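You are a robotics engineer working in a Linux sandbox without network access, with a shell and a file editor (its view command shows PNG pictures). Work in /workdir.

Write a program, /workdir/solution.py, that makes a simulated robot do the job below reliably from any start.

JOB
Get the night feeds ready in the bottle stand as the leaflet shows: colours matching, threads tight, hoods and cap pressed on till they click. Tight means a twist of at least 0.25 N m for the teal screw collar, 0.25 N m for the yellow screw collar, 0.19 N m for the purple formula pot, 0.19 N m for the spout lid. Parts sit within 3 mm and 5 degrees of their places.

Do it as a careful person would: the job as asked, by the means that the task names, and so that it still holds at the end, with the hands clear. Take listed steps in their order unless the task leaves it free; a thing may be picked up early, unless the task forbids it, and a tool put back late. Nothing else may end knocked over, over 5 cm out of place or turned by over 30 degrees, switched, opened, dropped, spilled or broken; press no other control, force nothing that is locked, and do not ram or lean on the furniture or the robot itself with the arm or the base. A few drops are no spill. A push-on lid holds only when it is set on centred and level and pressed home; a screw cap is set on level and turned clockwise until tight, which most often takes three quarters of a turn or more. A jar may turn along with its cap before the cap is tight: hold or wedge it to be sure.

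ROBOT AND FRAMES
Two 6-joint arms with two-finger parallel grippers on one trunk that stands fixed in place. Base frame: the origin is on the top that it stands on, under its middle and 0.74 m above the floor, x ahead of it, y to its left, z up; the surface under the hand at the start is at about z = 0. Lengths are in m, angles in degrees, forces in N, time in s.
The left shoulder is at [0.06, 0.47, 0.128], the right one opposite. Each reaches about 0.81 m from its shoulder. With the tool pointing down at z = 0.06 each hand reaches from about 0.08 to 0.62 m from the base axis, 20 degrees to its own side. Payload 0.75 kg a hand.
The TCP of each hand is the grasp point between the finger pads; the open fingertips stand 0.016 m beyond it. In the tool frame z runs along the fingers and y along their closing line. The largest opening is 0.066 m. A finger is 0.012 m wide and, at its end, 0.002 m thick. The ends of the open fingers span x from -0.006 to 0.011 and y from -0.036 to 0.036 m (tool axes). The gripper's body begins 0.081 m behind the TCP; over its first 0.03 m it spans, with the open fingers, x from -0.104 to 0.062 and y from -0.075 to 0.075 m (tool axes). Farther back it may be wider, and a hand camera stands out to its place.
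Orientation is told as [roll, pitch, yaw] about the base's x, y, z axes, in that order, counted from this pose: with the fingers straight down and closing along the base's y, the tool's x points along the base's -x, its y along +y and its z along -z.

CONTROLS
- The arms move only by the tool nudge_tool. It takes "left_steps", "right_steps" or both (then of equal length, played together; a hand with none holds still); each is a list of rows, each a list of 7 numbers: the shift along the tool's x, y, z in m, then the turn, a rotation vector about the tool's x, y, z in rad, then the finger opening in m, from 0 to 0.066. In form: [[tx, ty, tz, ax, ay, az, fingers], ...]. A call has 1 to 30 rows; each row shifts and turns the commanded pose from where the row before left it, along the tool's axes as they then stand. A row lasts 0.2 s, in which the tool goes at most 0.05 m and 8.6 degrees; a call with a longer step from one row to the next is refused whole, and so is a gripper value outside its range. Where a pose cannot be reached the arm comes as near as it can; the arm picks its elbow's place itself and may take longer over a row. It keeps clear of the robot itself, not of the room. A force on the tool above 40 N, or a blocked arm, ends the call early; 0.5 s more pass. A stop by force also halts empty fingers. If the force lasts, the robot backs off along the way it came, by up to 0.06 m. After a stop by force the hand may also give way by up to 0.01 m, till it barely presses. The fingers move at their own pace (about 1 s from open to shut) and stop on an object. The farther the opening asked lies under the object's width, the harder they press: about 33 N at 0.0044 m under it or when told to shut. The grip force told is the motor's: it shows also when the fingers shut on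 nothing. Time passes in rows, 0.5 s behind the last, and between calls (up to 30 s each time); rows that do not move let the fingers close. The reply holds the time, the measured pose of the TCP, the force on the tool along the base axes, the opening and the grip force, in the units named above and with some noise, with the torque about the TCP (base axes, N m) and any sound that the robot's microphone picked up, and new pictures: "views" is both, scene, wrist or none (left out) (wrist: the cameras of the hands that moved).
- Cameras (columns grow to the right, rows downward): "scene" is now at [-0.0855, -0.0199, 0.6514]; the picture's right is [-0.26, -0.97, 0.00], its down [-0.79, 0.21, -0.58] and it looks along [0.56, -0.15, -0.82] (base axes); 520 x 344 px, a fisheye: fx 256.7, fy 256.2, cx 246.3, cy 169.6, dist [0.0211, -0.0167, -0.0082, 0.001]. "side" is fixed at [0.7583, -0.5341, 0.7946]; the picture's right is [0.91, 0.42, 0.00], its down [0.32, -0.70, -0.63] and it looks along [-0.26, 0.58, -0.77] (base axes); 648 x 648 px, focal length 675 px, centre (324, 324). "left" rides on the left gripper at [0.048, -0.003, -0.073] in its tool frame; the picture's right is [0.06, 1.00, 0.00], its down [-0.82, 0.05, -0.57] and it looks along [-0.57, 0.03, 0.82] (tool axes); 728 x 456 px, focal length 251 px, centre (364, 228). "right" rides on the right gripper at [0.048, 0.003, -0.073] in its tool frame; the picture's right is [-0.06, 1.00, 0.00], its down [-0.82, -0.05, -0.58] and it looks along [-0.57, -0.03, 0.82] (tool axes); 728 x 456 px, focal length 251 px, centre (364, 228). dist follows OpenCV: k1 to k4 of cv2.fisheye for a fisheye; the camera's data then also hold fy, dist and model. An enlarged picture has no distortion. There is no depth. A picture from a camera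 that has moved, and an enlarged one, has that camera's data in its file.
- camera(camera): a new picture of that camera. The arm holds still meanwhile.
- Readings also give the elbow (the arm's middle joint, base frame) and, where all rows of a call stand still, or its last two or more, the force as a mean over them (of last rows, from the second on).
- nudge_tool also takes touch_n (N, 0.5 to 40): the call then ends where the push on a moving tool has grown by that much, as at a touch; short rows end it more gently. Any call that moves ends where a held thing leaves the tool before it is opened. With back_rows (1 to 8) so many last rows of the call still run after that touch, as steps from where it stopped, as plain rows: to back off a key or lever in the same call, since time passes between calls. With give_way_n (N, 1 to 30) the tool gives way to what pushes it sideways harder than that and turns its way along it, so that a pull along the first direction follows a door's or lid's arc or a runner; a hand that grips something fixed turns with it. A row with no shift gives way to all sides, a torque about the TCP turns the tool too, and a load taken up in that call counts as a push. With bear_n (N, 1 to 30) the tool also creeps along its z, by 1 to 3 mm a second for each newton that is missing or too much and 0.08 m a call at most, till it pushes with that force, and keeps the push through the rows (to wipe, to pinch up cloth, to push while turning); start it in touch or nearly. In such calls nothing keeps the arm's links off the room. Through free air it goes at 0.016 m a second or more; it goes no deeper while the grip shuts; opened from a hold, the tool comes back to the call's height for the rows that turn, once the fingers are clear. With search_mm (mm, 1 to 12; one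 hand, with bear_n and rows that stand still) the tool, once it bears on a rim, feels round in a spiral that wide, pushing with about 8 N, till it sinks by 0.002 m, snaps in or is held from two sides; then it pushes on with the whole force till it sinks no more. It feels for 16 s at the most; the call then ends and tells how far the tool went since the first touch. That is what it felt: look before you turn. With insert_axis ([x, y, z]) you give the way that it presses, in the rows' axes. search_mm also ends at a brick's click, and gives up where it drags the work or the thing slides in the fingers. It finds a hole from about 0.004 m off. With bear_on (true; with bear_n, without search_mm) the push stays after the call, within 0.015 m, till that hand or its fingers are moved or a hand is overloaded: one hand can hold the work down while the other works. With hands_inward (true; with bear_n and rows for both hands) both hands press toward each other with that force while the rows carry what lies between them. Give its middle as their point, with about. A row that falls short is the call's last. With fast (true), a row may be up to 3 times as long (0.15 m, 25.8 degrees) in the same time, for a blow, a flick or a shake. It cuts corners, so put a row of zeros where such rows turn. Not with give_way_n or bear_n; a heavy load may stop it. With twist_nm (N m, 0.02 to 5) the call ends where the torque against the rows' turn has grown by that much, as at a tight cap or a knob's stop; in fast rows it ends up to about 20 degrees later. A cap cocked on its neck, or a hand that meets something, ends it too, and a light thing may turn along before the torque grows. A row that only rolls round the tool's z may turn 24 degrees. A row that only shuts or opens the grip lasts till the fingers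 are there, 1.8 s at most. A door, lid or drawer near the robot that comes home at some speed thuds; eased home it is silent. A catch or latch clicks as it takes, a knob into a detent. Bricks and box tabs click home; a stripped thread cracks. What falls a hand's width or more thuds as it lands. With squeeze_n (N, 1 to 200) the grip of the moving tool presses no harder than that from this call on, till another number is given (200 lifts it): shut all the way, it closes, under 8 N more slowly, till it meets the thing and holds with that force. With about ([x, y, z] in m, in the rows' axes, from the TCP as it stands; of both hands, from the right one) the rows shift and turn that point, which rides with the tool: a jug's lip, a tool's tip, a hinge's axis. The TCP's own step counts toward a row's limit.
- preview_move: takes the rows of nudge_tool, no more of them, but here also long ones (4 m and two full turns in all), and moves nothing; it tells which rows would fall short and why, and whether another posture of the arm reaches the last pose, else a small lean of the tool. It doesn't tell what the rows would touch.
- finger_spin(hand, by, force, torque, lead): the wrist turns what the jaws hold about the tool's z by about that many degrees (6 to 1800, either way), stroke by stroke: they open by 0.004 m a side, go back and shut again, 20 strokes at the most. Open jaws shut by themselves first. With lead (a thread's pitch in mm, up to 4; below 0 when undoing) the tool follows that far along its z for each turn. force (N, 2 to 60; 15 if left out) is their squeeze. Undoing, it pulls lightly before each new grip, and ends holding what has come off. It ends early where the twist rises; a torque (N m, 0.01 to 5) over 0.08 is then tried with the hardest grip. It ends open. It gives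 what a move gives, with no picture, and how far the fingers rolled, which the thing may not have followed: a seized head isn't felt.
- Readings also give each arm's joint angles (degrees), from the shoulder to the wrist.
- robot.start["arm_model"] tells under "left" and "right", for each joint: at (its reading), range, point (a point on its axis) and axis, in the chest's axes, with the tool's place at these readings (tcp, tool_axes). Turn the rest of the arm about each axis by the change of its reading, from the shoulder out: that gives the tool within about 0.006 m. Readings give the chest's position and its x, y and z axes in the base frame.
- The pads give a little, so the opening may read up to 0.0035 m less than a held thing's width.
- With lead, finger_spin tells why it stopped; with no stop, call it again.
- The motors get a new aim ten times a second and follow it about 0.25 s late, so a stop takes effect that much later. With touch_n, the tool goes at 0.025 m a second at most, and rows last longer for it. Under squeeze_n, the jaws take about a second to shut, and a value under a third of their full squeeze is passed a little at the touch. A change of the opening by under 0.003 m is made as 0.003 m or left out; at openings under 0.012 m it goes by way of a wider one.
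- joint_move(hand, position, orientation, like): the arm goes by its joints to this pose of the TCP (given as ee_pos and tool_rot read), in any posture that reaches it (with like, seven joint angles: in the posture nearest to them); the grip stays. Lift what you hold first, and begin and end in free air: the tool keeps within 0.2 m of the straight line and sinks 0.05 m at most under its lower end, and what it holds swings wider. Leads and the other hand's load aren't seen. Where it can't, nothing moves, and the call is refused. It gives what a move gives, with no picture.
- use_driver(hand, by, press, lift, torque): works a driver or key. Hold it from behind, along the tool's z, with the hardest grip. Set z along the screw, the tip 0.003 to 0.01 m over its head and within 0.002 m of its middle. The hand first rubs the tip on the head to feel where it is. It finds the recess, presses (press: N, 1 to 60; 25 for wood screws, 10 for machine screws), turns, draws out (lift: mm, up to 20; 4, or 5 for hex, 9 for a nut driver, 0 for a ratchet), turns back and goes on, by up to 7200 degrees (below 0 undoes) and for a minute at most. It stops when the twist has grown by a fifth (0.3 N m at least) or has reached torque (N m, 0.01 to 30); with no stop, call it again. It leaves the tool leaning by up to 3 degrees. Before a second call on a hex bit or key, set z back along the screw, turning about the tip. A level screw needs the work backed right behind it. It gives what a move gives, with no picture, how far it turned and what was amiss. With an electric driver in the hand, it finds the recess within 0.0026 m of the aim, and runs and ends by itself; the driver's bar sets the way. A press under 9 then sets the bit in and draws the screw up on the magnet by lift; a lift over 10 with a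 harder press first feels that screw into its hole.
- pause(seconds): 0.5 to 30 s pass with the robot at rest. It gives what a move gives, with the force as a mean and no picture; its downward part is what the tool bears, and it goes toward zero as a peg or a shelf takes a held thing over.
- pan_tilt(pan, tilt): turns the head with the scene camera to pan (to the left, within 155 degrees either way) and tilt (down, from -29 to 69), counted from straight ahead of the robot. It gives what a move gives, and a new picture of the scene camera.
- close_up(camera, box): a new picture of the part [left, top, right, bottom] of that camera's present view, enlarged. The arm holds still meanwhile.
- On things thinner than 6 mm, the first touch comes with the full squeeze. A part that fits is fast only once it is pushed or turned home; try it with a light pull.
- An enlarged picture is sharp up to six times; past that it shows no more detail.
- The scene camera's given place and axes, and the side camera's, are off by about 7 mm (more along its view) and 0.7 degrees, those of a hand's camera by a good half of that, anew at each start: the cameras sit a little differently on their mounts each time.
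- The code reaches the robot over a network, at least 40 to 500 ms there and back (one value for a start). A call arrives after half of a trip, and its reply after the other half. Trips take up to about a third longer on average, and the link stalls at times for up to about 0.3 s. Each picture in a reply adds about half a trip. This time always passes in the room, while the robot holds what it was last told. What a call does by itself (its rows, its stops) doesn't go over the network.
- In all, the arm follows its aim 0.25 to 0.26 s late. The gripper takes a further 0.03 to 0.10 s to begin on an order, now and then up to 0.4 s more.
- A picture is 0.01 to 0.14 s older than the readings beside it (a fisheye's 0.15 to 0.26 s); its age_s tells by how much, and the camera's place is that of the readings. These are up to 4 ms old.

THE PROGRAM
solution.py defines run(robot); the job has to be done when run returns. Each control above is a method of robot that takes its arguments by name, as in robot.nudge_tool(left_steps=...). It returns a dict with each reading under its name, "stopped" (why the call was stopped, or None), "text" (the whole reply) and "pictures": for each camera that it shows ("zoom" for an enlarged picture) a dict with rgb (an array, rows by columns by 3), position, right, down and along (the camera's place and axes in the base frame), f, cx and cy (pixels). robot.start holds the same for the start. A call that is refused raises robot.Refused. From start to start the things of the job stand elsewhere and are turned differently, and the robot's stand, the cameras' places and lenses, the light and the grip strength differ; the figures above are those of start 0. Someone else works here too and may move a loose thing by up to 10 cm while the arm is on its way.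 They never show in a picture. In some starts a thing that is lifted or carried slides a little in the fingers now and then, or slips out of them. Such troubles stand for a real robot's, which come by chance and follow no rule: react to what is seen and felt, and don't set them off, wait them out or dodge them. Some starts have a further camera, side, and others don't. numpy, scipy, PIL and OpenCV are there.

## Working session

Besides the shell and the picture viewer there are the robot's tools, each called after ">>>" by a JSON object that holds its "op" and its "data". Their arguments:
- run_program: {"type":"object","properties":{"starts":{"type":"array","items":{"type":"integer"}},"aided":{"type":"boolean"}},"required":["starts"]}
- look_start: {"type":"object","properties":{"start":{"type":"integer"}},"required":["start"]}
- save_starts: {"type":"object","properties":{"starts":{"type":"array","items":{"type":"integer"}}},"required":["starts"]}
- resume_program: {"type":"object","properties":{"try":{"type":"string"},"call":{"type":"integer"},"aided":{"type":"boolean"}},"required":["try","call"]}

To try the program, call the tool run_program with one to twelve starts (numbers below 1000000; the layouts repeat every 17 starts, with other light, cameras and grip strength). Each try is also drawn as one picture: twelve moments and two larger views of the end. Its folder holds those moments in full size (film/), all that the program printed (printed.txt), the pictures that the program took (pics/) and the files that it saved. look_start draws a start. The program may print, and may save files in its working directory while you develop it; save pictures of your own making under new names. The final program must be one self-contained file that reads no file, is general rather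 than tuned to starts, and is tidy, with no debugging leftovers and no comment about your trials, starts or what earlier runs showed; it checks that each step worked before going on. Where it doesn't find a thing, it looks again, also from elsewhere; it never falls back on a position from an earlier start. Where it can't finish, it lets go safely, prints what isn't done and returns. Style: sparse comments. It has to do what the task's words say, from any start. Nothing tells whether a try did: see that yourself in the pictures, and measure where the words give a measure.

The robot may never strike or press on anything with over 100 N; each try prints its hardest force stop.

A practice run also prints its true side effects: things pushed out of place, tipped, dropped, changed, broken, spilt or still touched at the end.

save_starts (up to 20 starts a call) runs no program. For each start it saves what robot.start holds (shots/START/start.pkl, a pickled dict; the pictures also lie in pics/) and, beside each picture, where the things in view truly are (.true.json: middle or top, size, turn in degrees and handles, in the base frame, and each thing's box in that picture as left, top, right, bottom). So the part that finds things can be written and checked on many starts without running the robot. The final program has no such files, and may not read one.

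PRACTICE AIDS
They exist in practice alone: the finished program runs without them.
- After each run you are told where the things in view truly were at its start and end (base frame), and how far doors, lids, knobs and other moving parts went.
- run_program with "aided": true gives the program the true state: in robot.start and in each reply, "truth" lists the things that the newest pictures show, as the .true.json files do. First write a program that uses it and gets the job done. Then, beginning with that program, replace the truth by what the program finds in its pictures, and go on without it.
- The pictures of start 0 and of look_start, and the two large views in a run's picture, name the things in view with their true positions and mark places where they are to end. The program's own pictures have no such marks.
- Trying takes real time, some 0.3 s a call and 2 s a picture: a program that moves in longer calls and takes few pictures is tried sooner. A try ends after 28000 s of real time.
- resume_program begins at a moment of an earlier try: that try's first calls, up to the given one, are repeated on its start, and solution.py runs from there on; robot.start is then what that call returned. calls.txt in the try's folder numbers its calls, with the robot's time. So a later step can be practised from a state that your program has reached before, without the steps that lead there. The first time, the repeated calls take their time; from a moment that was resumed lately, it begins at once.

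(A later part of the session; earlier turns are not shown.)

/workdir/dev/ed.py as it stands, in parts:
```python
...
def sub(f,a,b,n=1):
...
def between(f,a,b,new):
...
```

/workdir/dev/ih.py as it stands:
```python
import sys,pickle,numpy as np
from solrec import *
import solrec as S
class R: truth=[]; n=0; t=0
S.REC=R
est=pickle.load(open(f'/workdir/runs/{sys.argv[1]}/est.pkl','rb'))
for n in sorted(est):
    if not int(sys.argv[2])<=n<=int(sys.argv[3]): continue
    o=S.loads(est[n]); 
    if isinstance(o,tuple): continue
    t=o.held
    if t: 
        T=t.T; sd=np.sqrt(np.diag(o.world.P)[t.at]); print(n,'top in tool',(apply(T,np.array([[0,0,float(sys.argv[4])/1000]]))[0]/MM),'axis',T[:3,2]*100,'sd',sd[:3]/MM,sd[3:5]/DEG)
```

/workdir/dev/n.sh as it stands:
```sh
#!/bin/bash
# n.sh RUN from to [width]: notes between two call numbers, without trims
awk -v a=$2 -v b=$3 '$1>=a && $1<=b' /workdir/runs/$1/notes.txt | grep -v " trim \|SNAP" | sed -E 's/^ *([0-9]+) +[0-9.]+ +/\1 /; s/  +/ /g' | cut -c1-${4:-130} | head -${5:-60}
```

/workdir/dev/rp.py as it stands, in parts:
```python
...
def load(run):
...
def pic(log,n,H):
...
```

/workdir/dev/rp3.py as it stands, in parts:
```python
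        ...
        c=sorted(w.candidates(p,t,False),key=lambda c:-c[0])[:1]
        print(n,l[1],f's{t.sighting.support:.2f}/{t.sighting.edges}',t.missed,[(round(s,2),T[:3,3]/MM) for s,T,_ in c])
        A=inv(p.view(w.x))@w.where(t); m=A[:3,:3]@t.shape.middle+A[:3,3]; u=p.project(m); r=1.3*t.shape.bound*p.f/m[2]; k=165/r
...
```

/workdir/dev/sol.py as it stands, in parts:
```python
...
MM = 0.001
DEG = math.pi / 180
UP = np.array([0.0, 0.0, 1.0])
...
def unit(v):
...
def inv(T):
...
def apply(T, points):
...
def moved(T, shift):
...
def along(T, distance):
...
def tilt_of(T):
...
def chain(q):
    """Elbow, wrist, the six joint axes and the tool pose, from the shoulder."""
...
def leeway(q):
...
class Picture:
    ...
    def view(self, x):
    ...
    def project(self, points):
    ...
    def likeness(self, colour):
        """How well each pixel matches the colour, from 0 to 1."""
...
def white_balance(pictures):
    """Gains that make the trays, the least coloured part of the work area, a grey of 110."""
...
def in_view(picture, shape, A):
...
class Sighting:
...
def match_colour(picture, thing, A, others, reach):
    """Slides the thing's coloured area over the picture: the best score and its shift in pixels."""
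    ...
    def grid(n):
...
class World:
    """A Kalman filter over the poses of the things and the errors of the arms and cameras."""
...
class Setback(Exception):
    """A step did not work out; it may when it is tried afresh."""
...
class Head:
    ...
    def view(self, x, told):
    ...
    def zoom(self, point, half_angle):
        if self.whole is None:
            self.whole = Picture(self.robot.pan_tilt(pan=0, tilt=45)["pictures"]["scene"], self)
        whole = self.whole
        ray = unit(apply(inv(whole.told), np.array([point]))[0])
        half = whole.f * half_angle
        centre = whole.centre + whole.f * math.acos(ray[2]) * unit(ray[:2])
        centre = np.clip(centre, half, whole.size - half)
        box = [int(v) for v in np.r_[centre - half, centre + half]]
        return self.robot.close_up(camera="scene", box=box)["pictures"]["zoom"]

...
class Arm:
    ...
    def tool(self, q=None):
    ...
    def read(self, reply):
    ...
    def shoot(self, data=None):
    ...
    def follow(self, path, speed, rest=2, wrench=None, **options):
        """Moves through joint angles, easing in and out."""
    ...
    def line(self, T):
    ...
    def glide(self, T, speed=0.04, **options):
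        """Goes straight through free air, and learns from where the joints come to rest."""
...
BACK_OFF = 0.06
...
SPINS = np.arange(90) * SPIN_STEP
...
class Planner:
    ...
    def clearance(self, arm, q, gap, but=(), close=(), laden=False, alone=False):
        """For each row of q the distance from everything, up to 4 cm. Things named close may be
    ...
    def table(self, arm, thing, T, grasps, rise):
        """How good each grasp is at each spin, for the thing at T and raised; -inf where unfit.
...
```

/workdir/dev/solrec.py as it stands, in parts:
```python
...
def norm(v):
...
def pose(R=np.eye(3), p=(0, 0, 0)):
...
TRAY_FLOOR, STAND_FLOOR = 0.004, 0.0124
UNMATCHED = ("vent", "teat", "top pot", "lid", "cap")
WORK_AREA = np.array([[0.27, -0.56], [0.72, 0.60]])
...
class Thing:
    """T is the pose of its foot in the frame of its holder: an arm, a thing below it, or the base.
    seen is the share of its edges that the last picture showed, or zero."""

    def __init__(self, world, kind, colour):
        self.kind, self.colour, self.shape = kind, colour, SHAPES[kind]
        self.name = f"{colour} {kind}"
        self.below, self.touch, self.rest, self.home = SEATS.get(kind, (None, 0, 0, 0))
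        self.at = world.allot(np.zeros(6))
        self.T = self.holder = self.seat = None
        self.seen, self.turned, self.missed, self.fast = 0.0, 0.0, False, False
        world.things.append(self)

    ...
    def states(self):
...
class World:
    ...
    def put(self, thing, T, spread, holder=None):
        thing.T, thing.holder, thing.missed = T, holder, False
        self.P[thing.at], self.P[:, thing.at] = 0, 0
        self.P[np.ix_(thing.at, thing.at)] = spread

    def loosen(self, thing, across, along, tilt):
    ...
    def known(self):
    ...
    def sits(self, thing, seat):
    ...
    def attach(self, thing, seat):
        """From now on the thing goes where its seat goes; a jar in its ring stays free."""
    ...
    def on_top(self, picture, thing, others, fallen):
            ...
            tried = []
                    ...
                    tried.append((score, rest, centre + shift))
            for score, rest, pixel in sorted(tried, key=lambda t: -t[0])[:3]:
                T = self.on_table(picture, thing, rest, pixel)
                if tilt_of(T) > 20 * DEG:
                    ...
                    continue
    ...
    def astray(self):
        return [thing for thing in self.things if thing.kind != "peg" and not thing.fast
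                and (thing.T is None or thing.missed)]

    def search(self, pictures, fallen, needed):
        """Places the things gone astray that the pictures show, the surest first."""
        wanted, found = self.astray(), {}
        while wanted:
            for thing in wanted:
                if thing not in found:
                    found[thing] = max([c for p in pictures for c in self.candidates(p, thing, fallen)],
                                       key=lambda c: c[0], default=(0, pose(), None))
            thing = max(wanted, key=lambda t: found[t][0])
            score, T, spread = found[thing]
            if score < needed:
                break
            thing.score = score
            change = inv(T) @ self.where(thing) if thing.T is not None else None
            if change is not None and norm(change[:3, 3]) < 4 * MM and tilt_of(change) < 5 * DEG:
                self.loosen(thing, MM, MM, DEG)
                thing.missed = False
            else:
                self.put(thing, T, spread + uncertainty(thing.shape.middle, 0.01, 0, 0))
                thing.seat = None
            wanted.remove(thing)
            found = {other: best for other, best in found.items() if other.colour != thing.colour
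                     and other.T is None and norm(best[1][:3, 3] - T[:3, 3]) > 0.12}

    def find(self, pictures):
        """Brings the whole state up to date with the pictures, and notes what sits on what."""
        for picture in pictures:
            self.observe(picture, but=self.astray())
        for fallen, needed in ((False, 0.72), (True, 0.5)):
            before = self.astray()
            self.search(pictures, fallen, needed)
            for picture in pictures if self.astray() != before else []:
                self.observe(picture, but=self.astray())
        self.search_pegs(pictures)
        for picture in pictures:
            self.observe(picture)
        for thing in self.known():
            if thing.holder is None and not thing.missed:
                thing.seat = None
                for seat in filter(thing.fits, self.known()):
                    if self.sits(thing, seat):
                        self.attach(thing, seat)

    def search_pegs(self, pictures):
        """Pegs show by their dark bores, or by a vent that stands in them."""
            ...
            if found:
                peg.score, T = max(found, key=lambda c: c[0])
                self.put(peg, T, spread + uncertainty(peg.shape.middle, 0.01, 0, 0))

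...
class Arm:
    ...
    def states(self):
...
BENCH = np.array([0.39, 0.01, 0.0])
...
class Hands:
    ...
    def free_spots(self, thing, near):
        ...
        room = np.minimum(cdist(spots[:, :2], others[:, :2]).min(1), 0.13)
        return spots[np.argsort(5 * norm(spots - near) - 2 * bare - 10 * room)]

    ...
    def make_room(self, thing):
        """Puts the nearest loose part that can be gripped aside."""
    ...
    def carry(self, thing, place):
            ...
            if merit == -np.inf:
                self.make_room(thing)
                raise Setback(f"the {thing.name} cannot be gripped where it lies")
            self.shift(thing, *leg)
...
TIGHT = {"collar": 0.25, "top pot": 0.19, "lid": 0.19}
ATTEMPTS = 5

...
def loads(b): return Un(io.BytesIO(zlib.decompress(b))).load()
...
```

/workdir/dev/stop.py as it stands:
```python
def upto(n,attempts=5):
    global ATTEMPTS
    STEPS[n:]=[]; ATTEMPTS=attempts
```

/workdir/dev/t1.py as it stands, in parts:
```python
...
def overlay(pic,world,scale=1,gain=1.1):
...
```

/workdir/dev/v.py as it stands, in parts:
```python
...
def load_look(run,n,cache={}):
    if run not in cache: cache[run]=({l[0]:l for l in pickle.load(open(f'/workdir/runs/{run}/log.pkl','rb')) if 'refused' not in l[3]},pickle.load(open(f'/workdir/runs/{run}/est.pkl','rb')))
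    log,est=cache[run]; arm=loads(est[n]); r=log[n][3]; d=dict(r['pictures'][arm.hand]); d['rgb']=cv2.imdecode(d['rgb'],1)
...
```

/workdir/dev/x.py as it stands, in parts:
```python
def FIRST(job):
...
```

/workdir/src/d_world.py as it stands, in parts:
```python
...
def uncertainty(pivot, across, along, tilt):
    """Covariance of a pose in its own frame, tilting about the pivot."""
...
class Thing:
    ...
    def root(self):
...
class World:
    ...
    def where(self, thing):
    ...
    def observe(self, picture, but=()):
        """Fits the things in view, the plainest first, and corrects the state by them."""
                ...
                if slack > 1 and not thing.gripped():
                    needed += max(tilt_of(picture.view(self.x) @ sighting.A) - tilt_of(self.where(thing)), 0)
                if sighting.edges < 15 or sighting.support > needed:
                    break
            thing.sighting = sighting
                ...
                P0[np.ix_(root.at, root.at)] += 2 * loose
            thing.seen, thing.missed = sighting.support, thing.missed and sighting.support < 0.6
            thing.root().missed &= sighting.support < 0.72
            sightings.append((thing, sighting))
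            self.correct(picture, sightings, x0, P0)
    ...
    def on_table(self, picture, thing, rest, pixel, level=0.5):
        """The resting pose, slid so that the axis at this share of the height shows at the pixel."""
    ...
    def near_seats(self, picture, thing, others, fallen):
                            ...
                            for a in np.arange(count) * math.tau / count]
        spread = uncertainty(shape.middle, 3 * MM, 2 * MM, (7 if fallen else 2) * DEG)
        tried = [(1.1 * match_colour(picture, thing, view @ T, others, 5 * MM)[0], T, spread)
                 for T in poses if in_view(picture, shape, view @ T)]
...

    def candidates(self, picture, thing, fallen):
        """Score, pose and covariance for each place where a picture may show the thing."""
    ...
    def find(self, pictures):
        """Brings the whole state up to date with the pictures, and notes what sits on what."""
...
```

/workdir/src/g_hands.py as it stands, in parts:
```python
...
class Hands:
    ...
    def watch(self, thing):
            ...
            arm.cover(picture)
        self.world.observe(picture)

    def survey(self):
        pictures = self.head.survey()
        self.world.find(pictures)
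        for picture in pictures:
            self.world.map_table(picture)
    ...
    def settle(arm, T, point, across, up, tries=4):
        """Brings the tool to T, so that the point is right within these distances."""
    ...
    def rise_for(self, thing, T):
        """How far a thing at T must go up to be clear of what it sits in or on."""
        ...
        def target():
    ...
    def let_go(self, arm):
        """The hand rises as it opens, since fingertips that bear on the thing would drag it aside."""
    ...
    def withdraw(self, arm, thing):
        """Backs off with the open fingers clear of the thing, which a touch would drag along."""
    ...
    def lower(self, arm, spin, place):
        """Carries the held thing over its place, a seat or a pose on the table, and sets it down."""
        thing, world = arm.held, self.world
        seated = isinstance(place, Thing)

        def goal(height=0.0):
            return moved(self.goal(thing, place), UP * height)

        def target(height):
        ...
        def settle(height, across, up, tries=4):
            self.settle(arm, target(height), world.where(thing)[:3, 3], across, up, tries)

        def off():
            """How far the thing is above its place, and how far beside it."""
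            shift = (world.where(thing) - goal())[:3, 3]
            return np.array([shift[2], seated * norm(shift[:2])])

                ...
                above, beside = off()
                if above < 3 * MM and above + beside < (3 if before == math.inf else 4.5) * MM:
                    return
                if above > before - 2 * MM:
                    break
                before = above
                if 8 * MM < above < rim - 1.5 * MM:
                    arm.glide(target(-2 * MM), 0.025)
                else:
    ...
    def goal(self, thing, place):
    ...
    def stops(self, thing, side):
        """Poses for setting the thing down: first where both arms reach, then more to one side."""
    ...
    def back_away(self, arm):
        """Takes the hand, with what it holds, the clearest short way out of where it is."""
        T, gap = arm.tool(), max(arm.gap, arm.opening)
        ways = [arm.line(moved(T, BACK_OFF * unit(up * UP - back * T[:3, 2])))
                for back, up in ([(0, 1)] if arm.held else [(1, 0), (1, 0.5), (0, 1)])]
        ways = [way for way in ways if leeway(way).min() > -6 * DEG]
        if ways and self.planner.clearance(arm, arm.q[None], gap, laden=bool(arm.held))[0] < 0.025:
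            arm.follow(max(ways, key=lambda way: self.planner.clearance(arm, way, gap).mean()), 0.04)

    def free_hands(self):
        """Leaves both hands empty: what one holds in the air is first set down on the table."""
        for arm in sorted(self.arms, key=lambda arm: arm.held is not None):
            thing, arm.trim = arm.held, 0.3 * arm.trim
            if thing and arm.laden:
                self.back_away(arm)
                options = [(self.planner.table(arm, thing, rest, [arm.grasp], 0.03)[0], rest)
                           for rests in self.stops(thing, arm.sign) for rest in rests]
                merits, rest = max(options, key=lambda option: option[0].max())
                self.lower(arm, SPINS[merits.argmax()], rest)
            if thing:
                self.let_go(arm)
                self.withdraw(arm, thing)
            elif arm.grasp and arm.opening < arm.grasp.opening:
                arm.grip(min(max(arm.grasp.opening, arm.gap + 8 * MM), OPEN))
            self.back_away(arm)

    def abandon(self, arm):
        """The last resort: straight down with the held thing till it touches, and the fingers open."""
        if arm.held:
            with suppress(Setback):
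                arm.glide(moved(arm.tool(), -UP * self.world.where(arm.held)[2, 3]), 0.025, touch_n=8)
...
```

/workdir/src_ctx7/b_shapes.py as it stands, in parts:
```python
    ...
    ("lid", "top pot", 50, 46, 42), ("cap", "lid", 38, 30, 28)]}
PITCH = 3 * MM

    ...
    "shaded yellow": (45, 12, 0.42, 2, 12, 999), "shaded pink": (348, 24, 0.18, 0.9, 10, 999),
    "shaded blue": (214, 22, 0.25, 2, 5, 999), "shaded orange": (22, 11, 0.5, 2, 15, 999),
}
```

```bash
cd /workdir/dev; awk '$1>=311 && $1<=326' ../runs/032_start59/notes.txt | grep -v SNAP | cut -c1-170; sed -n '/^ *31[3-9] /p;/^ *32[0-5] /p' ../runs/032_start59/calls.txt | cut -c1-110; python ih.py 032_start59 247 324 68 | cut -c1-80 | sed -n '1,4p;$p'; python v.py 032_start59 313 318 0,0,728,456 2>&1 | tail -1
```

```text
 311  530.1   look vent s0.61/68 t17.9 [516.1 -49.9 85.8] | bottle UNSEEN s0.12/31 t16.8 [520.8 -48.4 56.2] MISSED teal bottle
 312  532.2   stroke 1 off [-0.1 1.0 -0.2] f [-11.5 -3.9 6.2] 0.06 0.01 0.0215
 313  532.2   look vent s0.60/69 t17.3 [516.3 -49.3 85.1] | bottle UNSEEN s0.17/40 t16.8 [520.8 -48.4 56.2] MISSED teal bottle
 313  532.2 SETBACK ('teal', 'vent') the blue vent does not go down
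 318  545.1   look vent s0.48/79 t74.5 [358.0 -161.3 40.7] | bottle UNSEEN s0.00/10 t16.8 [520.8 -48.4 56.2] MISSED teal bottle
 319  546.8   trim [2.6 1.4 2.7] [0.5 -0.2 -0.8] -> [0.6 0.2 -0.0] [-0.1 -0.0 -0.5] [ 0  0  0  1  1 -1]
 320  548.2    TEXT stopped in row 4 (right hand): the force on the tool passed its limit at 52 N (the readings are from after the stop); the commanded pose is now the me
 323  556.4    TEXT None ['right hand out of reach, approached as far as the arm can: row 19 (row 19: joint 5 at its end (1 is at the shoulder); short by 0.005 m and 3.0 
 324  556.4   look vent s0.86/50 t52.5 [374.3 -153.3 51.9] | bottle UNSEEN s0.00/1 t16.8 [520.8 -48.4 56.2] MISSED teal bottle
 325  558.4    TEXT stopped in row 2 (right hand): the force on the tool changed by as much as was asked; the commanded pose now lies on the row's line, as far along as t
 326  560.1 RECOVERED astray ['teal bottle'] seats [('teal bottle', 'teal ring'), ('yellow bottle', 'yellow ring')]
 326  560.1     bottle UNSEEN s0.00/1 t16.8 [520.8 -48.4 56.2] | vent s0.86/50 t52.6 [374.3 -153.5 52.6] | vent UNSEEN s0.82/16 t72.5 [626.3 -90.2 14.5]
 326  560.1 PLAN blue vent right 45 w23   27.0
 326  560.1 PLAN blue vent right 75 w23   7.0
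 326  560.1 PLAN blue vent right 70 w23   6.0
 326  560.1 PLAN blue vent right 75 w23   25.0
 326  560.1 PLAN blue vent right 40 w23   25.0
313 532.3 s camera
314 535.4 s nudge_tool
315 536.5 s joint_move
316 543.2 s nudge_tool
317 545.1 s nudge_tool
318 545.2 s camera
319 546.8 s nudge_tool
320 548.2 s nudge_tool
321 550.8 s nudge_tool
322 551.9 s joint_move
323 556.4 s nudge_tool
324 556.5 s camera
325 558.4 s nudge_tool
247 top in tool [13.0 0.0 11.3] axis [-93.5 -0.4 -35.5] sd [1.6 1.6 0.6] [1.2 1.
250 top in tool [13.0 -0.2 11.4] axis [-93.1 0.1 -36.5] sd [1.3 1.1 0.4] [0.9 1.
253 top in tool [12.2 -0.1 11.7] axis [-92.0 0.6 -39.2] sd [1.3 1.1 0.4] [0.9 1.
262 top in tool [12.3 -0.4 12.2] axis [-91.6 0.6 -40.2] sd [1.2 1.0 0.4] [0.9 0.
324 top in tool [10.4 -0.1 22.6] axis [-21.2 0.1 -97.7] sd [1.4 1.2 0.7] [1.0 1.
```

View /workdir/dev/m.png

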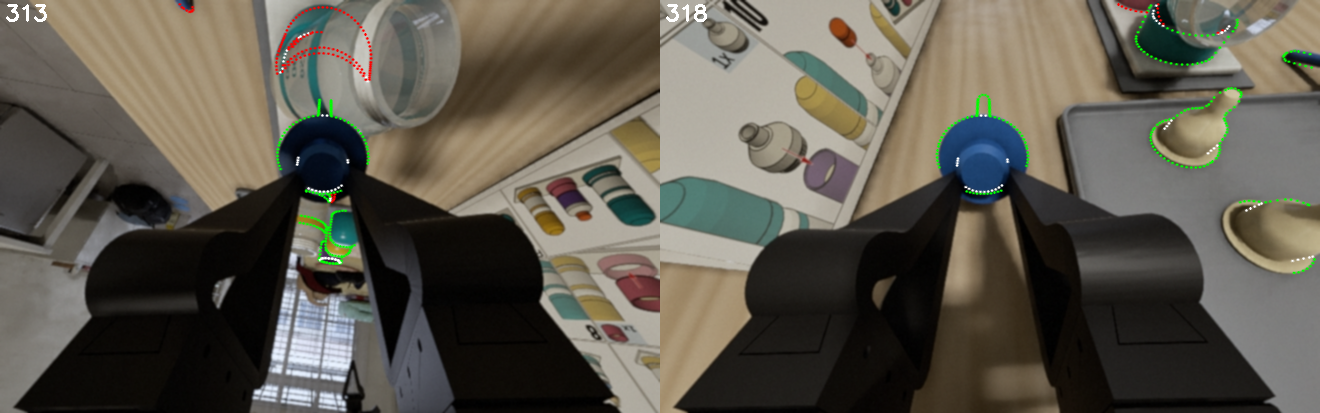

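```bash
cd /workdir/dev; python - <<'E'
from ed import *
sub('b_shapes.py','"shaded blue": (214, 22, 0.25, 2, 5, 999)','"shaded blue": (214, 28, 0.11, 2, 5, 999)')
# sliver fits
sub('d_world.py','''                    needed += max(tilt_of(picture.view(self.x) @ sighting.A) - tilt_of(self.where(thing)), 0)
''','''                    needed += max(tilt_of(picture.view(self.x) @ sighting.A) - tilt_of(self.where(thing)), 0)
                    needed += max(35 - sighting.edges, 0) / 60
''')
sub('d_world.py','''            thing.seen, thing.missed = sighting.support, thing.missed and sighting.support < 0.6
            thing.root().missed &= sighting.support < 0.72
''','''            thing.seen, sure = sighting.support, sighting.support * (sighting.edges > 25)
            thing.missed &= sure < 0.6
            thing.root().missed &= sure < 0.72
''')
between('d_world.py','''        spread = uncertainty(shape.middle, 3 * MM, 2 * MM, (7 if fallen else 2) * DEG)
''','''    def candidates(self, picture, thing, fallen):''','''        spread, tried = uncertainty(shape.middle, 3 * MM, 2 * MM, 2 * DEG) * (1 + 5 * fallen), []
        for T in poses:
            if in_view(picture, shape, view @ T):
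                score, shift = match_colour(picture, thing, view @ T, others, 0.6 * shape.bound if fallen else 5 * MM)
                pixel = picture.project(apply(view @ T, shape.middle[None]))[0] + shift
                tried.append((1.1 * score, self.on_table(picture, thing, T, pixel) if fallen else T, spread))
        return sorted(tried, key=lambda t: -t[0])[:10]

''')
# holds
sub('g_hands.py','''            self.world.observe(picture)

    @staticmethod
    def bring''','''            self.world.observe(picture)
        if tilt_of(arm.grasp.T @ thing.T) > 20 * DEG:
            raise Setback(f"the {thing.name} has turned in the fingers")

    @staticmethod
    def bring''')
sub('g_hands.py','''        seated = isinstance(place, Thing)

''','''        seated = isinstance(place, Thing)
        plug = PLUG * (seated and thing.kind == "vent")

''')
sub('g_hands.py','''            self.settle(arm, target(height), world.where(thing)[:3, 3], across, up, tries)
''','''            self.settle(arm, target(height), along(world.where(thing), plug)[:3, 3], across, up, tries)
''')
sub('g_hands.py','''            shift = (world.where(thing) - goal())[:3, 3]
''','''            shift = (along(world.where(thing), plug) - along(goal(), plug))[:3, 3]
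''')
sub('g_hands.py','''        """Carries the held thing over its place, a seat or a pose on the table, and sets it down."""
''','''        """Carries the held thing over its place, a seat or a pose on the table, and sets it down.
        A vent's plug need only be in the bottle's mouth, where it rights itself."""
''')
sub('g_hands.py','''                if above < 3 * MM and above + beside < (3 if before == math.inf else 4.5) * MM:
                    return
                if above > before - 2 * MM:
                    break
''','''                if above < 3 * MM and above + beside < (3 if before == math.inf else 4.5) * MM:
                    return
                if above > before - 2 * MM:
                    if plug and above < rim + 2 * MM:
                        return
                    break
''')
sub('b_shapes.py','PITCH = 3 * MM','PITCH, PLUG = 3 * MM, 65 * MM')
between('g_hands.py','''        T, gap = arm.tool(), max(arm.gap, arm.opening)
        ways =''','''            if thing:
                self.let_go(arm)
                self.withdraw(arm, thing)''','''        T, gap = arm.tool(), max(arm.gap, arm.opening)
        if self.planner.clearance(arm, arm.q[None], gap, laden=bool(arm.held))[0] > 0.025:
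            return
        if arm.held:
            arm.glide(moved(T, UP * max(self.rise_for(arm.held, self.world.where(arm.held)), 0.04)))
            return
        ways = [arm.line(moved(T, BACK_OFF * unit(up * UP - back * T[:3, 2]))) for back, up in ((1, 0), (2, 1), (0, 1))]
        if ways := [way for way in ways if leeway(way).min() > -6 * DEG]:
            arm.follow(max(ways, key=lambda way: self.planner.clearance(arm, way, gap).mean()), 0.04)

    def put_down(self, arm):
        """Sets what the hand carries down on the table, held as it now is."""
        self.back_away(arm)
        thing, arm.grasp.T = arm.held, inv(arm.held.T)
        options = [(self.planner.table(arm, thing, rest, [arm.grasp], 0.03)[0], rest)
                   for rests in self.stops(thing, arm.sign) for rest in rests]
        merits, rest = max(options, key=lambda option: option[0].max())
        if merits.max() == -np.inf:
            raise Setback(f"there is no place for the {thing.name}")
        self.lower(arm, SPINS[merits.argmax()], rest)

    def free_hands(self):
        """Leaves both hands empty and clear of everything."""
        for arm in sorted(self.arms, key=lambda arm: arm.held is not None):
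            thing, arm.trim = arm.held, 0.3 * arm.trim
            if thing and arm.laden:
                self.put_down(arm)
''')
E
./build.sh m.py; grep -n "middle" ../src/b_shapes.py | head -3
cat > tmp1.py <<'E'
from v import *
import time
class R: truth=[]; n=0; t=0
S.REC=R
run='032_start59'
log={l[0]:l for l in pickle.load(open(f'/workdir/runs/{run}/log.pkl','rb')) if 'refused' not in l[3]}
est=pickle.load(open(f'/workdir/runs/{run}/est.pkl','rb'))
arm=loads(est[145]); H=arm.H; w=H.world; t=[x for x in w.things if x.name=='teal bottle'][0]; ims=[]; t.missed=True
def data(l,c): d=dict(l[3]['pictures'][c]); d['rgb']=cv2.imdecode(d['rgb'],1); return d
for n in range(146,179):
    l=log[n]
    for a in H.arms:
        if a.hand+'_ee_pos' in l[3]: a.read(l[3])
    if l[1]=='close_up': p=Picture(data(l,'zoom'),H.head)
    elif l[1]=='camera': a=[a for a in H.arms if a.hand==l[2]['camera']][0]; p=a.shoot(data(l,a.hand))
    else: continue
    t0=time.time(); t.sighting=None; t.score=0; w.find([p])
    if t.sighting and t.sighting.edges>15:
        print(n,l[1],f's{t.sighting.support:.2f}/{t.sighting.edges}',t.missed,round(t.score,2),w.where(t)[:3,3]/MM,w.where(t)[:3,2]*100,round(time.time()-t0))
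        A=inv(p.view(w.x))@w.where(t); m=A[:3,:3]@t.shape.middle+A[:3,3]; u=p.project(m); r=1.3*t.shape.bound*p.f/m[2]; k=165/r
        im=overlay(p,w,k); im=cv2.getRectSubPix(im,(330,330),(float(u[0]*k),float(u[1]*k))); cv2.putText(im,str(n),(5,20),0,.7,(255,255,255),2); ims.append(im)
grid(ims[:4],4,'m.png')
E
python tmp1.py
```

```text
2181 solution.py
18:        self.middle = UP * self.height / 2
125:# Windows of hue (middle, half width), saturation and brightness, with the trays at grey 110.
148 close_up s0.79/119 False 0.57 [531.2 -25.5 41.4] [-54.2 -70.0 46.5] 2
150 close_up s0.61/17 False 0 [531.1 -25.4 41.4] [-54.1 -70.0 46.6] 0
156 camera s0.14/49 False 0 [531.1 -25.5 41.3] [-54.1 -70.0 46.6] 1
159 camera s0.60/67 False 0 [535.2 -25.5 37.1] [-54.0 -70.5 46.1] 1
162 camera s0.74/50 False 0 [535.5 -25.6 37.0] [-54.2 -70.4 45.9] 0
173 camera s0.85/76 False 0 [535.5 -25.5 37.1] [-54.4 -70.3 45.9] 0
```

View /workdir/dev/m.png

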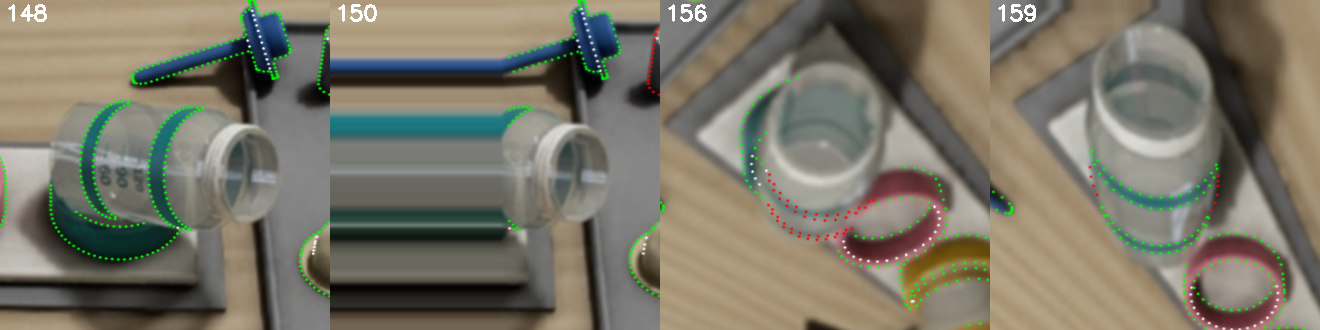

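```bash
cd /workdir/dev
./n.sh 032_start58 182 262 135 200 | grep -v "watch" | sed -n '1,22p'; cat pk.py | head -20 | cut -c1-160
```

```text
182 look teat s0.82/80 t0.6 [494.4 -35.3 133.7] | vent UNSEEN s0.00/14 t0.3 [495.1 -35.3 84.0] 
182 SITS cream teat [-1.0 0.3 70.3] 0.6
182 PLAN cream teat left 0 w31 -inf
182 PLAN pink base pot right 25 w54 23.0
185 look pot s0.82/133 t0.1 [513.0 -329.8 24.6] 
186 glide 29.1 left [-0.4 1.1 1.6] f [-8.4 -2.1 0.3]
187 look pot s0.82/159 t0.1 [513.0 -329.7 24.7] 
188 glide 29.1 left [-0.8 0.2 -0.3] f [-8.3 -3.4 1.0]
189 look pot s0.79/199 t0.1 [513.1 -329.8 24.7] 
190 grip 0.043 {'squeeze_n': 25} 0.0529 22.4
191 glide 30.0 left [-0.2 -0.1 1.5] f [-0.8 0.0 -6.0]
192 look pot s0.79/160 t0.4 [512.8 -329.0 53.0] 
195 look pot s0.80/160 t0.3 [361.4 -139.6 51.5] 
196 glide 25.5 left [-3.0 -2.1 -5.3] f [1.6 0.0 8.2]
197 look pot s0.80/161 t1.1 [362.9 -137.9 31.3] 
204 glide 12.0 left [-3.7 -4.0 -9.7] f [-1.3 -2.1 16.9]
205 look pot s0.78/161 t2.3 [364.2 -134.9 29.3] 
206 stroke 1 off [1.1 -0.3 -0.3] f [-3.1 -1.0 14.2] -0.02 -0.1 0.0533
207 look pot s0.79/161 t2.0 [364.5 -134.9 29.5] 
208 glide 7.2 left [-1.8 -2.4 -3.8] f [5.0 6.1 0.3]
209 look pot s0.80/161 t1.0 [361.6 -138.0 30.3] 
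216 glide 11.9 left [-4.6 -4.6 -10.9] f [-1.7 0.7 18.1]
import sys,dry,sol
from dry import *
dry_arm()
for n in map(int,sys.argv[1:]):
    job,H,D=setup(n); w=job.world
    # finished bottles in their rings
    for c in ('teal','yellow'):
        b=D[c+' bottle']; w.put(b,w.where(D[c+' ring']),np.zeros((6,6)))
        w.put(D[c+' collar'],pose(p=UP*.088),np.zeros((6,6)),b); w.put(D[c+' hood'],pose(p=UP*.0112),np.zeros((6,6)),D[c+' collar'])
    pot=D['pink base pot']; T=w.where(D['pink ring'])
    print(n,T[:3,3].round(3))
    for arm in H.arms:
      for op in (66,61):
        out=[]
        for a in range(30,86,5):
            g=Grasp(22*MM,54*MM,a*DEG,0); g.opening=op*MM
            tools=spun(T,np.arange(144)*2.5*DEG)@g.T
            q=arm.solve(np.stack([tools,along(tools,-.03),along(tools,-.06),moved(tools,UP*.03)]))
            sl=leeway(q).min(0)
            room=H.planner.clearance(arm,q.reshape(-1,6),g.opening,[pot],w.column(T),alone=True).reshape(4,-1).min(0)/MM
```

```bash
cd /workdir/dev; python v.py 032_start58 195 205 0,0,728,456 2>&1 | tail -1; cat > why.py <<'E'
import sys,pickle,solrec as S
from solrec import *
class R: truth=[]; n=0; t=0
S.REC=R
job=loads(pickle.load(open(f'/workdir/runs/{sys.argv[1]}/states.pkl','rb'))[sys.argv[2]][1]); w=job.world; H=job.hands
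if __name__=='__main__':
  for t in w.known():
    if t.kind in sys.argv[3:]: T=w.where(t); print(t.name,T[:3,3]/MM,round(tilt_of(T)/DEG,1),t.missed,np.sqrt(np.diag(w.P)[t.at])[:3]/MM)
E
python why.py 032_start58 yellow-teat-0 teat peg "base pot"
```

```text
cream teat [494.9 -35.4 113.7] 0.3 False [0.5 0.5 0.5]
cream teat [485.0 -245.2 10.6] 111.2 False [0.5 0.7 1.1]
pink base pot [513.0 -329.8 3.6] 0.1 False [1.2 0.7 0.2]
grey peg [565.2 -257.4 4.1] 0.1 False [1.1 0.8 0.3]
grey peg [579.9 -179.5 4.4] 0.1 False [0.9 0.8 0.3]
```

View /workdir/dev/m.png

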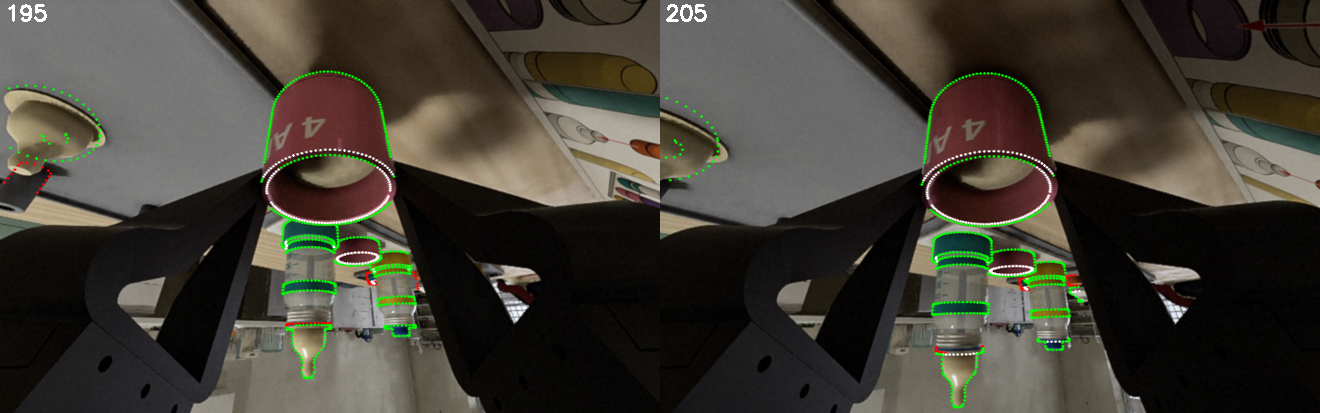

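```bash
cd /workdir/dev; cat rp.py | cut -c1-200 | head -30; python why.py 032_start58 teal-start-0 teat;  python why.py 032_start58 teal-vent-0 teat; python why.py 032_start58 yellow-vent-0 teat;  python why.py 032_start58 teal-teat-0 teat; ./n.sh 032_start58 0 26 200 | cut -c1-120 | head
```

```text
import sys,pickle,time,solrec as S
from solrec import *
from t1 import overlay
from plot import grid
class R: truth=[]; n=0; t=0
S.REC=R
def load(run):
    return {l[0]:l for l in pickle.load(open(f'/workdir/runs/{run}/log.pkl','rb')) if 'refused' not in l[3]},pickle.load(open(f'/workdir/runs/{run}/states.pkl','rb'))
def pic(log,n,H):
    r=log[n][3]; (c,d),=r['pictures'].items(); d=dict(d); d['rgb']=cv2.imdecode(d['rgb'],1); R.truth=R.truth+(r.get('truth') or [])
    for a in H.arms:
        for m in range(n,0,-1):
            if 'left_ee_pos' in log[m][3]: a.read(log[m][3]); break
    return Picture(d,H.head) if c=='zoom' else [a for a in H.arms if a.hand==c][0].shoot(d)
if __name__=='__main__':
    run,label=sys.argv[1:3]; log,st=load(run); n,b=st[label]; job=loads(b); w=job.world
    calls=[int(x) for x in sys.argv[3:] if x.isdigit()] or [m for m in sorted(log) if m>n and log[m][1]=='close_up'][:3]
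    for a in job.hands.arms:
        if a.held: t=a.held; a.held=None; w.detach(t,2*MM); print('dropped',t.name)
    for t in w.things:
        if t.name.replace(' ','') in sys.argv: t.missed=True
    ps=[pic(log,m,job.hands) for m in calls]; before=w.astray(); print(calls,[t.name for t in before])
    t0=time.time(); w.find(ps); print('took',round(time.time()-t0,1),'astray',[t.name for t in w.astray()])
    for t in w.known():
        if t in before or t.missed: print(report(w,[t]),getattr(t,'score',0),t.seat and t.seat.name)
    grid([cv2.resize(overlay(p,w,1),None,fx=.6,fy=.6) for p in ps],2,'m.png')
cream teat [454.5 -138.2 4.3] 0.0 False [1.7 1.9 0.3]
cream teat [475.9 -240.9 19.6] 115.3 False [1.2 2.1 1.9]
cream teat [455.8 -137.5 4.3] 0.0 False [1.0 1.0 0.3]
cream teat [479.1 -250.5 14.9] 114.2 False [1.2 2.4 2.7]
cream teat [455.0 -137.6 4.4] 0.0 False [0.9 0.8 0.2]
cream teat [485.2 -244.5 9.9] 114.9 False [0.7 1.1 1.6]
cream teat [455.4 -137.5 4.3] 0.0 False [0.8 0.7 0.2]
cream teat [485.5 -244.4 9.9] 114.8 False [0.7 1.0 1.6]
26 RECOVERED astray [] seats []
26 ring s0.74/61 t0.0 [493.5 -37.2 22.0] | ring s0.64/77 t0.0 [493.5 47.6 21.5] | ring s0.57/90 t0.1 [493.6 131.6 21.9] 
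26 PLAN teal bottle right 30 w40 24.0
```

```bash
cd /workdir/dev; cat > tmp1.py <<'E'
from rp import *
log,st=load(sys.argv[1]); job=loads(st['rec0'][1]); w=job.world; H=job.hands
zs=[n for n in sorted(log) if log[n][1]=='close_up'][:3]
def dat(n): d=dict(log[n][3]['pictures']['zoom']); d['rgb']=cv2.imdecode(d['rgb'],1); return d
H.head.balance=white_balance([Picture(dat(n),H.head) for n in zs]); ps=[pic(log,n,H) for n in zs]
cand=World.candidates
def c2(s,p,t,f):
    r=list(cand(s,p,t,f))
    if t.kind=='teat' and r: print(ps.index(p),f,[(round(float(a),2),(b[:3,3]/MM).round(),round(tilt_of(b)/DEG)) for a,b,_ in r if b[1,3]<0 and a>.4])
    return r
World.candidates=c2
w.find(ps); p=ps[2]; u=p.project(apply(inv(p.view(w.x)),np.array([[.48,-.2,.02]])))[0].astype(int)
grid([cv2.resize(im[max(u[1]-110,0):u[1]+110,max(u[0]-160,0):u[0]+160],None,fx=2,fy=2) for im in (overlay(p,w,1),(p.likeness('cream')[...,None]*np.ones(3)*255).astype(np.uint8))],2,'m.png')
print(p.hsv[u[1]-60:u[1]+60,u[0]:u[0]+120].shape)
E
python tmp1.py 032_start58 | cut -c1-220 | uniq
```

```text
0 False [(0.66, array([456.0, -138.0, 2.0]), 1), (0.66, array([456.0, -138.0, 2.0]), 1)]
2 False [(0.49, array([489.0, -243.0, 2.0]), 0), (0.75, array([455.0, -137.0, 4.0]), 0), (0.5, array([489.0, -243.0, 2.0]), 0)]
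0 False [(0.66, array([456.0, -138.0, 2.0]), 1), (0.66, array([456.0, -138.0, 2.0]), 1)]
2 False [(0.49, array([489.0, -243.0, 2.0]), 0), (0.75, array([455.0, -137.0, 4.0]), 0), (0.5, array([489.0, -243.0, 2.0]), 0)]
0 False [(0.66, array([456.0, -138.0, 2.0]), 1), (0.66, array([456.0, -138.0, 2.0]), 1)]
2 False [(0.58, array([489.0, -243.0, 2.0]), 0), (0.75, array([455.0, -137.0, 4.0]), 0)]
0 False [(0.66, array([456.0, -138.0, 2.0]), 1), (0.66, array([456.0, -138.0, 2.0]), 1)]
2 False [(0.58, array([489.0, -243.0, 2.0]), 0), (0.75, array([455.0, -137.0, 4.0]), 0)]
0 False [(0.66, array([456.0, -138.0, 2.0]), 1), (0.66, array([456.0, -138.0, 2.0]), 1)]
2 False [(0.58, array([489.0, -243.0, 2.0]), 0), (0.75, array([455.0, -137.0, 4.0]), 0)]
0 False [(0.66, array([456.0, -138.0, 2.0]), 1), (0.66, array([456.0, -138.0, 2.0]), 1)]
2 False [(0.58, array([489.0, -243.0, 2.0]), 0), (0.75, array([455.0, -137.0, 4.0]), 0)]
2 False [(0.58, array([489.0, -243.0, 2.0]), 0)]
2 True [(0.56, array([469.0, -236.0, 25.0]), 113), (0.56, array([472.0, -239.0, 25.0]), 114), (0.56, array([471.0, -238.0, 24.0]), 112)]
(120, 120, 3)
```

View /workdir/dev/m.png

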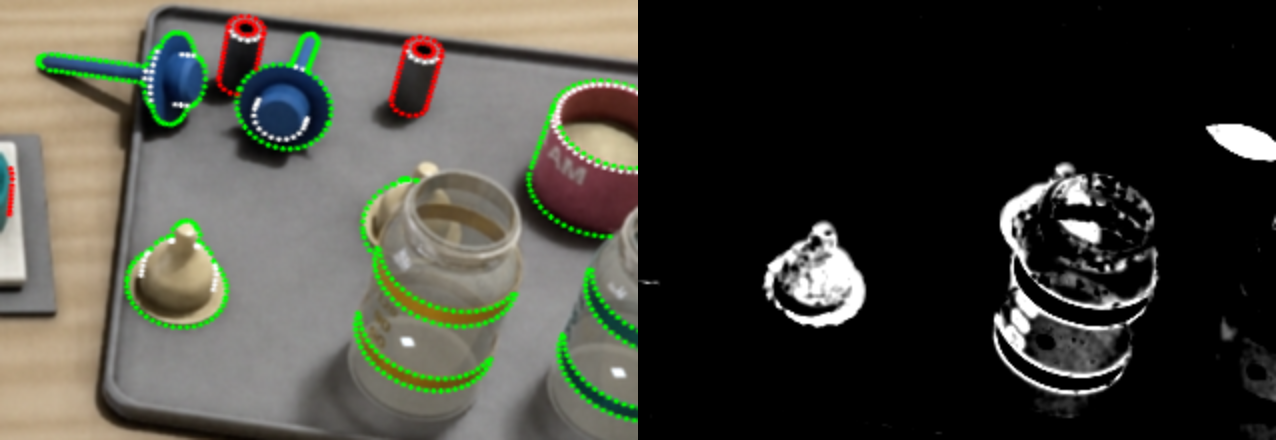

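```bash
cd /workdir/dev; python - <<'E'
from ed import *
sub('d_world.py','''    seen is the share of its edges that the last picture showed, or zero."""''','''    seen is the share of its edges that the last picture showed, score how surely it was found."""''')
sub('d_world.py','self.seen, self.turned, self.missed, self.fast = 0.0, 0.0, False, False','self.seen, self.score, self.turned, self.missed, self.fast = 0.0, 0.0, 0.0, False, False')
sub('d_world.py','thing.T, thing.holder, thing.missed = T, holder, False','thing.T, thing.holder, thing.missed, thing.score = T, holder, False, 1.0')
sub('d_world.py','''                and (thing.T is None or thing.missed)]

    def search(''','''                and (thing.score < SURE or thing.missed)]

    def search(''')
sub('d_world.py','''UNMATCHED = ''','''SURE = 0.72
UNMATCHED = ''')
between('d_world.py','''        """Places the things gone astray that the pictures show, the surest first."""''','''    def search_pegs(self''','''        """Places the things gone astray that the pictures show, the surest first.
        A doubtful find stays astray, but gives way only to a surer one."""
        wanted, found = self.astray(), {}
        while wanted:
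            for thing in wanted:
                if thing not in found:
                    found[thing] = max([c for p in pictures for c in self.candidates(p, thing, fallen)
                                        if thing.missed or c[0] > thing.score],
                                       key=lambda c: c[0], default=(0, pose(), None))
            thing = max(wanted, key=lambda t: found[t][0])
            score, T, spread = found[thing]
            if score < needed:
                break
            change = inv(T) @ self.where(thing) if thing.T is not None else None
            if change is not None and norm(change[:3, 3]) < 4 * MM and tilt_of(change) < 5 * DEG:
                self.loosen(thing, MM, MM, DEG)
            else:
                self.put(thing, T, spread + uncertainty(thing.shape.middle, 0.01, 0, 0))
                thing.seat = None
            thing.score, thing.missed = score, False
            wanted.remove(thing)
            found = {other: best for other, best in found.items() if other.colour != thing.colour
                     and other.T is None and norm(best[1][:3, 3] - T[:3, 3]) > 0.12}

    def find(self, pictures):
        """Brings the whole state up to date with the pictures, and notes what sits on what."""
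        for picture in pictures:
            self.observe(picture, but=self.astray())
        for fallen, needed in ((False, SURE), (True, 0.5)):
            before = self.astray()
            self.search(pictures, fallen, needed)
            for picture in pictures if self.astray() != before else []:
                self.observe(picture, but=self.astray())
        self.search_pegs(pictures)
        for picture in pictures:
            self.observe(picture)
        for thing in self.known():
            if thing.holder is None and not thing.missed:
                thing.seat = None
                for seat in filter(thing.fits, self.known()):
                    if self.sits(thing, seat):
                        self.attach(thing, seat)

''')
sub('d_world.py','''                peg.score, T = max(found, key=lambda c: c[0])
''','''                _, T = max(found, key=lambda c: c[0])
''')
sub('d_world.py','''            for score, rest, pixel in sorted(tried, key=lambda t: -t[0])[:3]:
''','''            for score, rest, pixel in tried[:1] + sorted(tried[1:], key=lambda t: -t[0])[:3]:
''')
sub('g_hands.py','''        return spots[np.argsort(5 * norm(spots - near) - 2 * bare - 10 * room)]''','''        return spots[np.argsort(5 * norm(spots - near) - 12 * bare - 10 * room + 10 * (room < 0.06))]''')
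sub('g_hands.py','''                self.make_room(thing)
                raise Setback(f"the {thing.name} cannot be gripped where it lies")''','''                thing.score = 0.0
                if self.planner.whim:
                    self.make_room(thing)
                raise Setback(f"the {thing.name} cannot be gripped where it lies")''')
sub('h_job.py','ATTEMPTS = 5','ATTEMPTS = 6')
E
./build.sh m.py; cat > tmp2.py <<'E'
import sys,glob,pickle,os,solrec as S
from solrec import *
class R: truth=[]; n=0; t=0
S.REC=R
def old(self,thing,near,wt):
    spots = np.mgrid[0.36:0.441:0.02, -0.3:0.301:0.02, 0:1].reshape(3, -1).T
    disc = np.mgrid[-0.05:0.051:0.005, -0.05:0.051:0.005, 0:1].reshape(3, -1).T
    disc = disc[norm(disc) < (thing.shape.bound if thing.kind == "vent" else thing.shape.radius) + 8 * MM]
    bare = self.world.bare(spots[:, None] + disc).mean(1)
    others = np.array([self.world.where(t)[:3, 3] for t in self.world.known() if t.root() is not thing])
    room = np.minimum(cdist(spots[:, :2], others[:, :2]).min(1), 0.13)
    i=np.argmin(5 * norm(spots - near) - wt * bare - 10 * room+10*(room<.06)*(wt>2)); return f"({spots[i,0]*100:.0f},{spots[i,1]*100:.0f}) {bare[i]:.2f} {room[i]*100:.0f}"
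for d in sorted(glob.glob('/workdir/runs/03[012]_*')):
    job=loads(pickle.load(open(d+'/states.pkl','rb'))['teal-vent-0'][1]); pot=job.jars['pink']
    print(d[-2:],' | '.join(old(job.hands,pot,BENCH+[0,s,0],2)+' > '+old(job.hands,pot,BENCH+[0,s,0],12) for s in (0,-.2,.2)))
E
python tmp2.py
```

```text
2185 solution.py
39 (40,2) 0.99 13 > (40,2) 0.99 13 | (38,-4) 0.96 13 > (42,-2) 0.99 13 | (36,18) 1.00 12 > (36,18) 1.00 12
44 (38,2) 0.98 13 > (38,4) 0.99 13 | (36,-18) 0.86 11 > (38,4) 0.99 13 | (36,16) 1.00 13 > (36,16) 1.00 13
48 (38,2) 0.95 13 > (38,6) 0.99 13 | (38,-20) 0.66 13 > (38,6) 0.99 13 | (36,12) 1.00 13 > (36,14) 1.00 12
49 (40,2) 0.96 13 > (40,6) 0.99 13 | (38,-20) 0.69 12 > (40,6) 0.99 13 | (36,18) 1.00 13 > (36,18) 1.00 13
53 (38,2) 1.00 13 > (38,2) 1.00 13 | (38,-24) 0.78 13 > (38,2) 1.00 13 | (36,16) 1.00 13 > (36,16) 1.00 13
54 (38,2) 0.99 13 > (38,4) 1.00 13 | (38,-24) 0.76 12 > (40,0) 0.99 12 | (36,16) 1.00 13 > (36,16) 1.00 13
55 (40,2) 0.97 13 > (40,6) 0.99 13 | (40,-12) 0.82 13 > (40,6) 0.99 13 | (36,16) 1.00 13 > (36,16) 1.00 13
57 (38,0) 0.94 13 > (38,6) 0.99 13 | (38,-12) 0.81 13 > (36,6) 0.98 13 | (36,14) 0.99 13 > (36,14) 0.99 13
58 (36,2) 0.99 13 > (36,4) 1.00 13 | (36,-6) 0.96 12 > (38,0) 0.99 12 | (36,14) 1.00 13 > (36,14) 1.00 13
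59 (40,2) 0.97 13 > (40,6) 0.99 13 | (36,-18) 0.86 13 > (40,6) 0.99 13 | (36,16) 1.00 13 > (36,16) 1.00 13
62 (38,2) 0.98 13 > (38,4) 0.99 13 | (38,-18) 0.79 13 > (38,4) 0.99 13 | (36,16) 1.00 13 > (36,16) 1.00 13
63 (38,2) 0.99 13 > (38,2) 0.99 13 | (36,-8) 0.89 13 > (36,-2) 0.98 13 | (36,14) 1.00 13 > (36,14) 1.00 13
64 (38,2) 0.99 13 > (38,2) 0.99 13 | (36,-26) 0.77 13 > (38,2) 0.99 13 | (36,16) 1.00 13 > (36,16) 1.00 13
67 (38,2) 0.95 13 > (36,10) 0.99 13 | (38,-18) 0.81 13 > (36,10) 0.99 13 | (38,18) 1.00 13 > (38,18) 1.00 13
```

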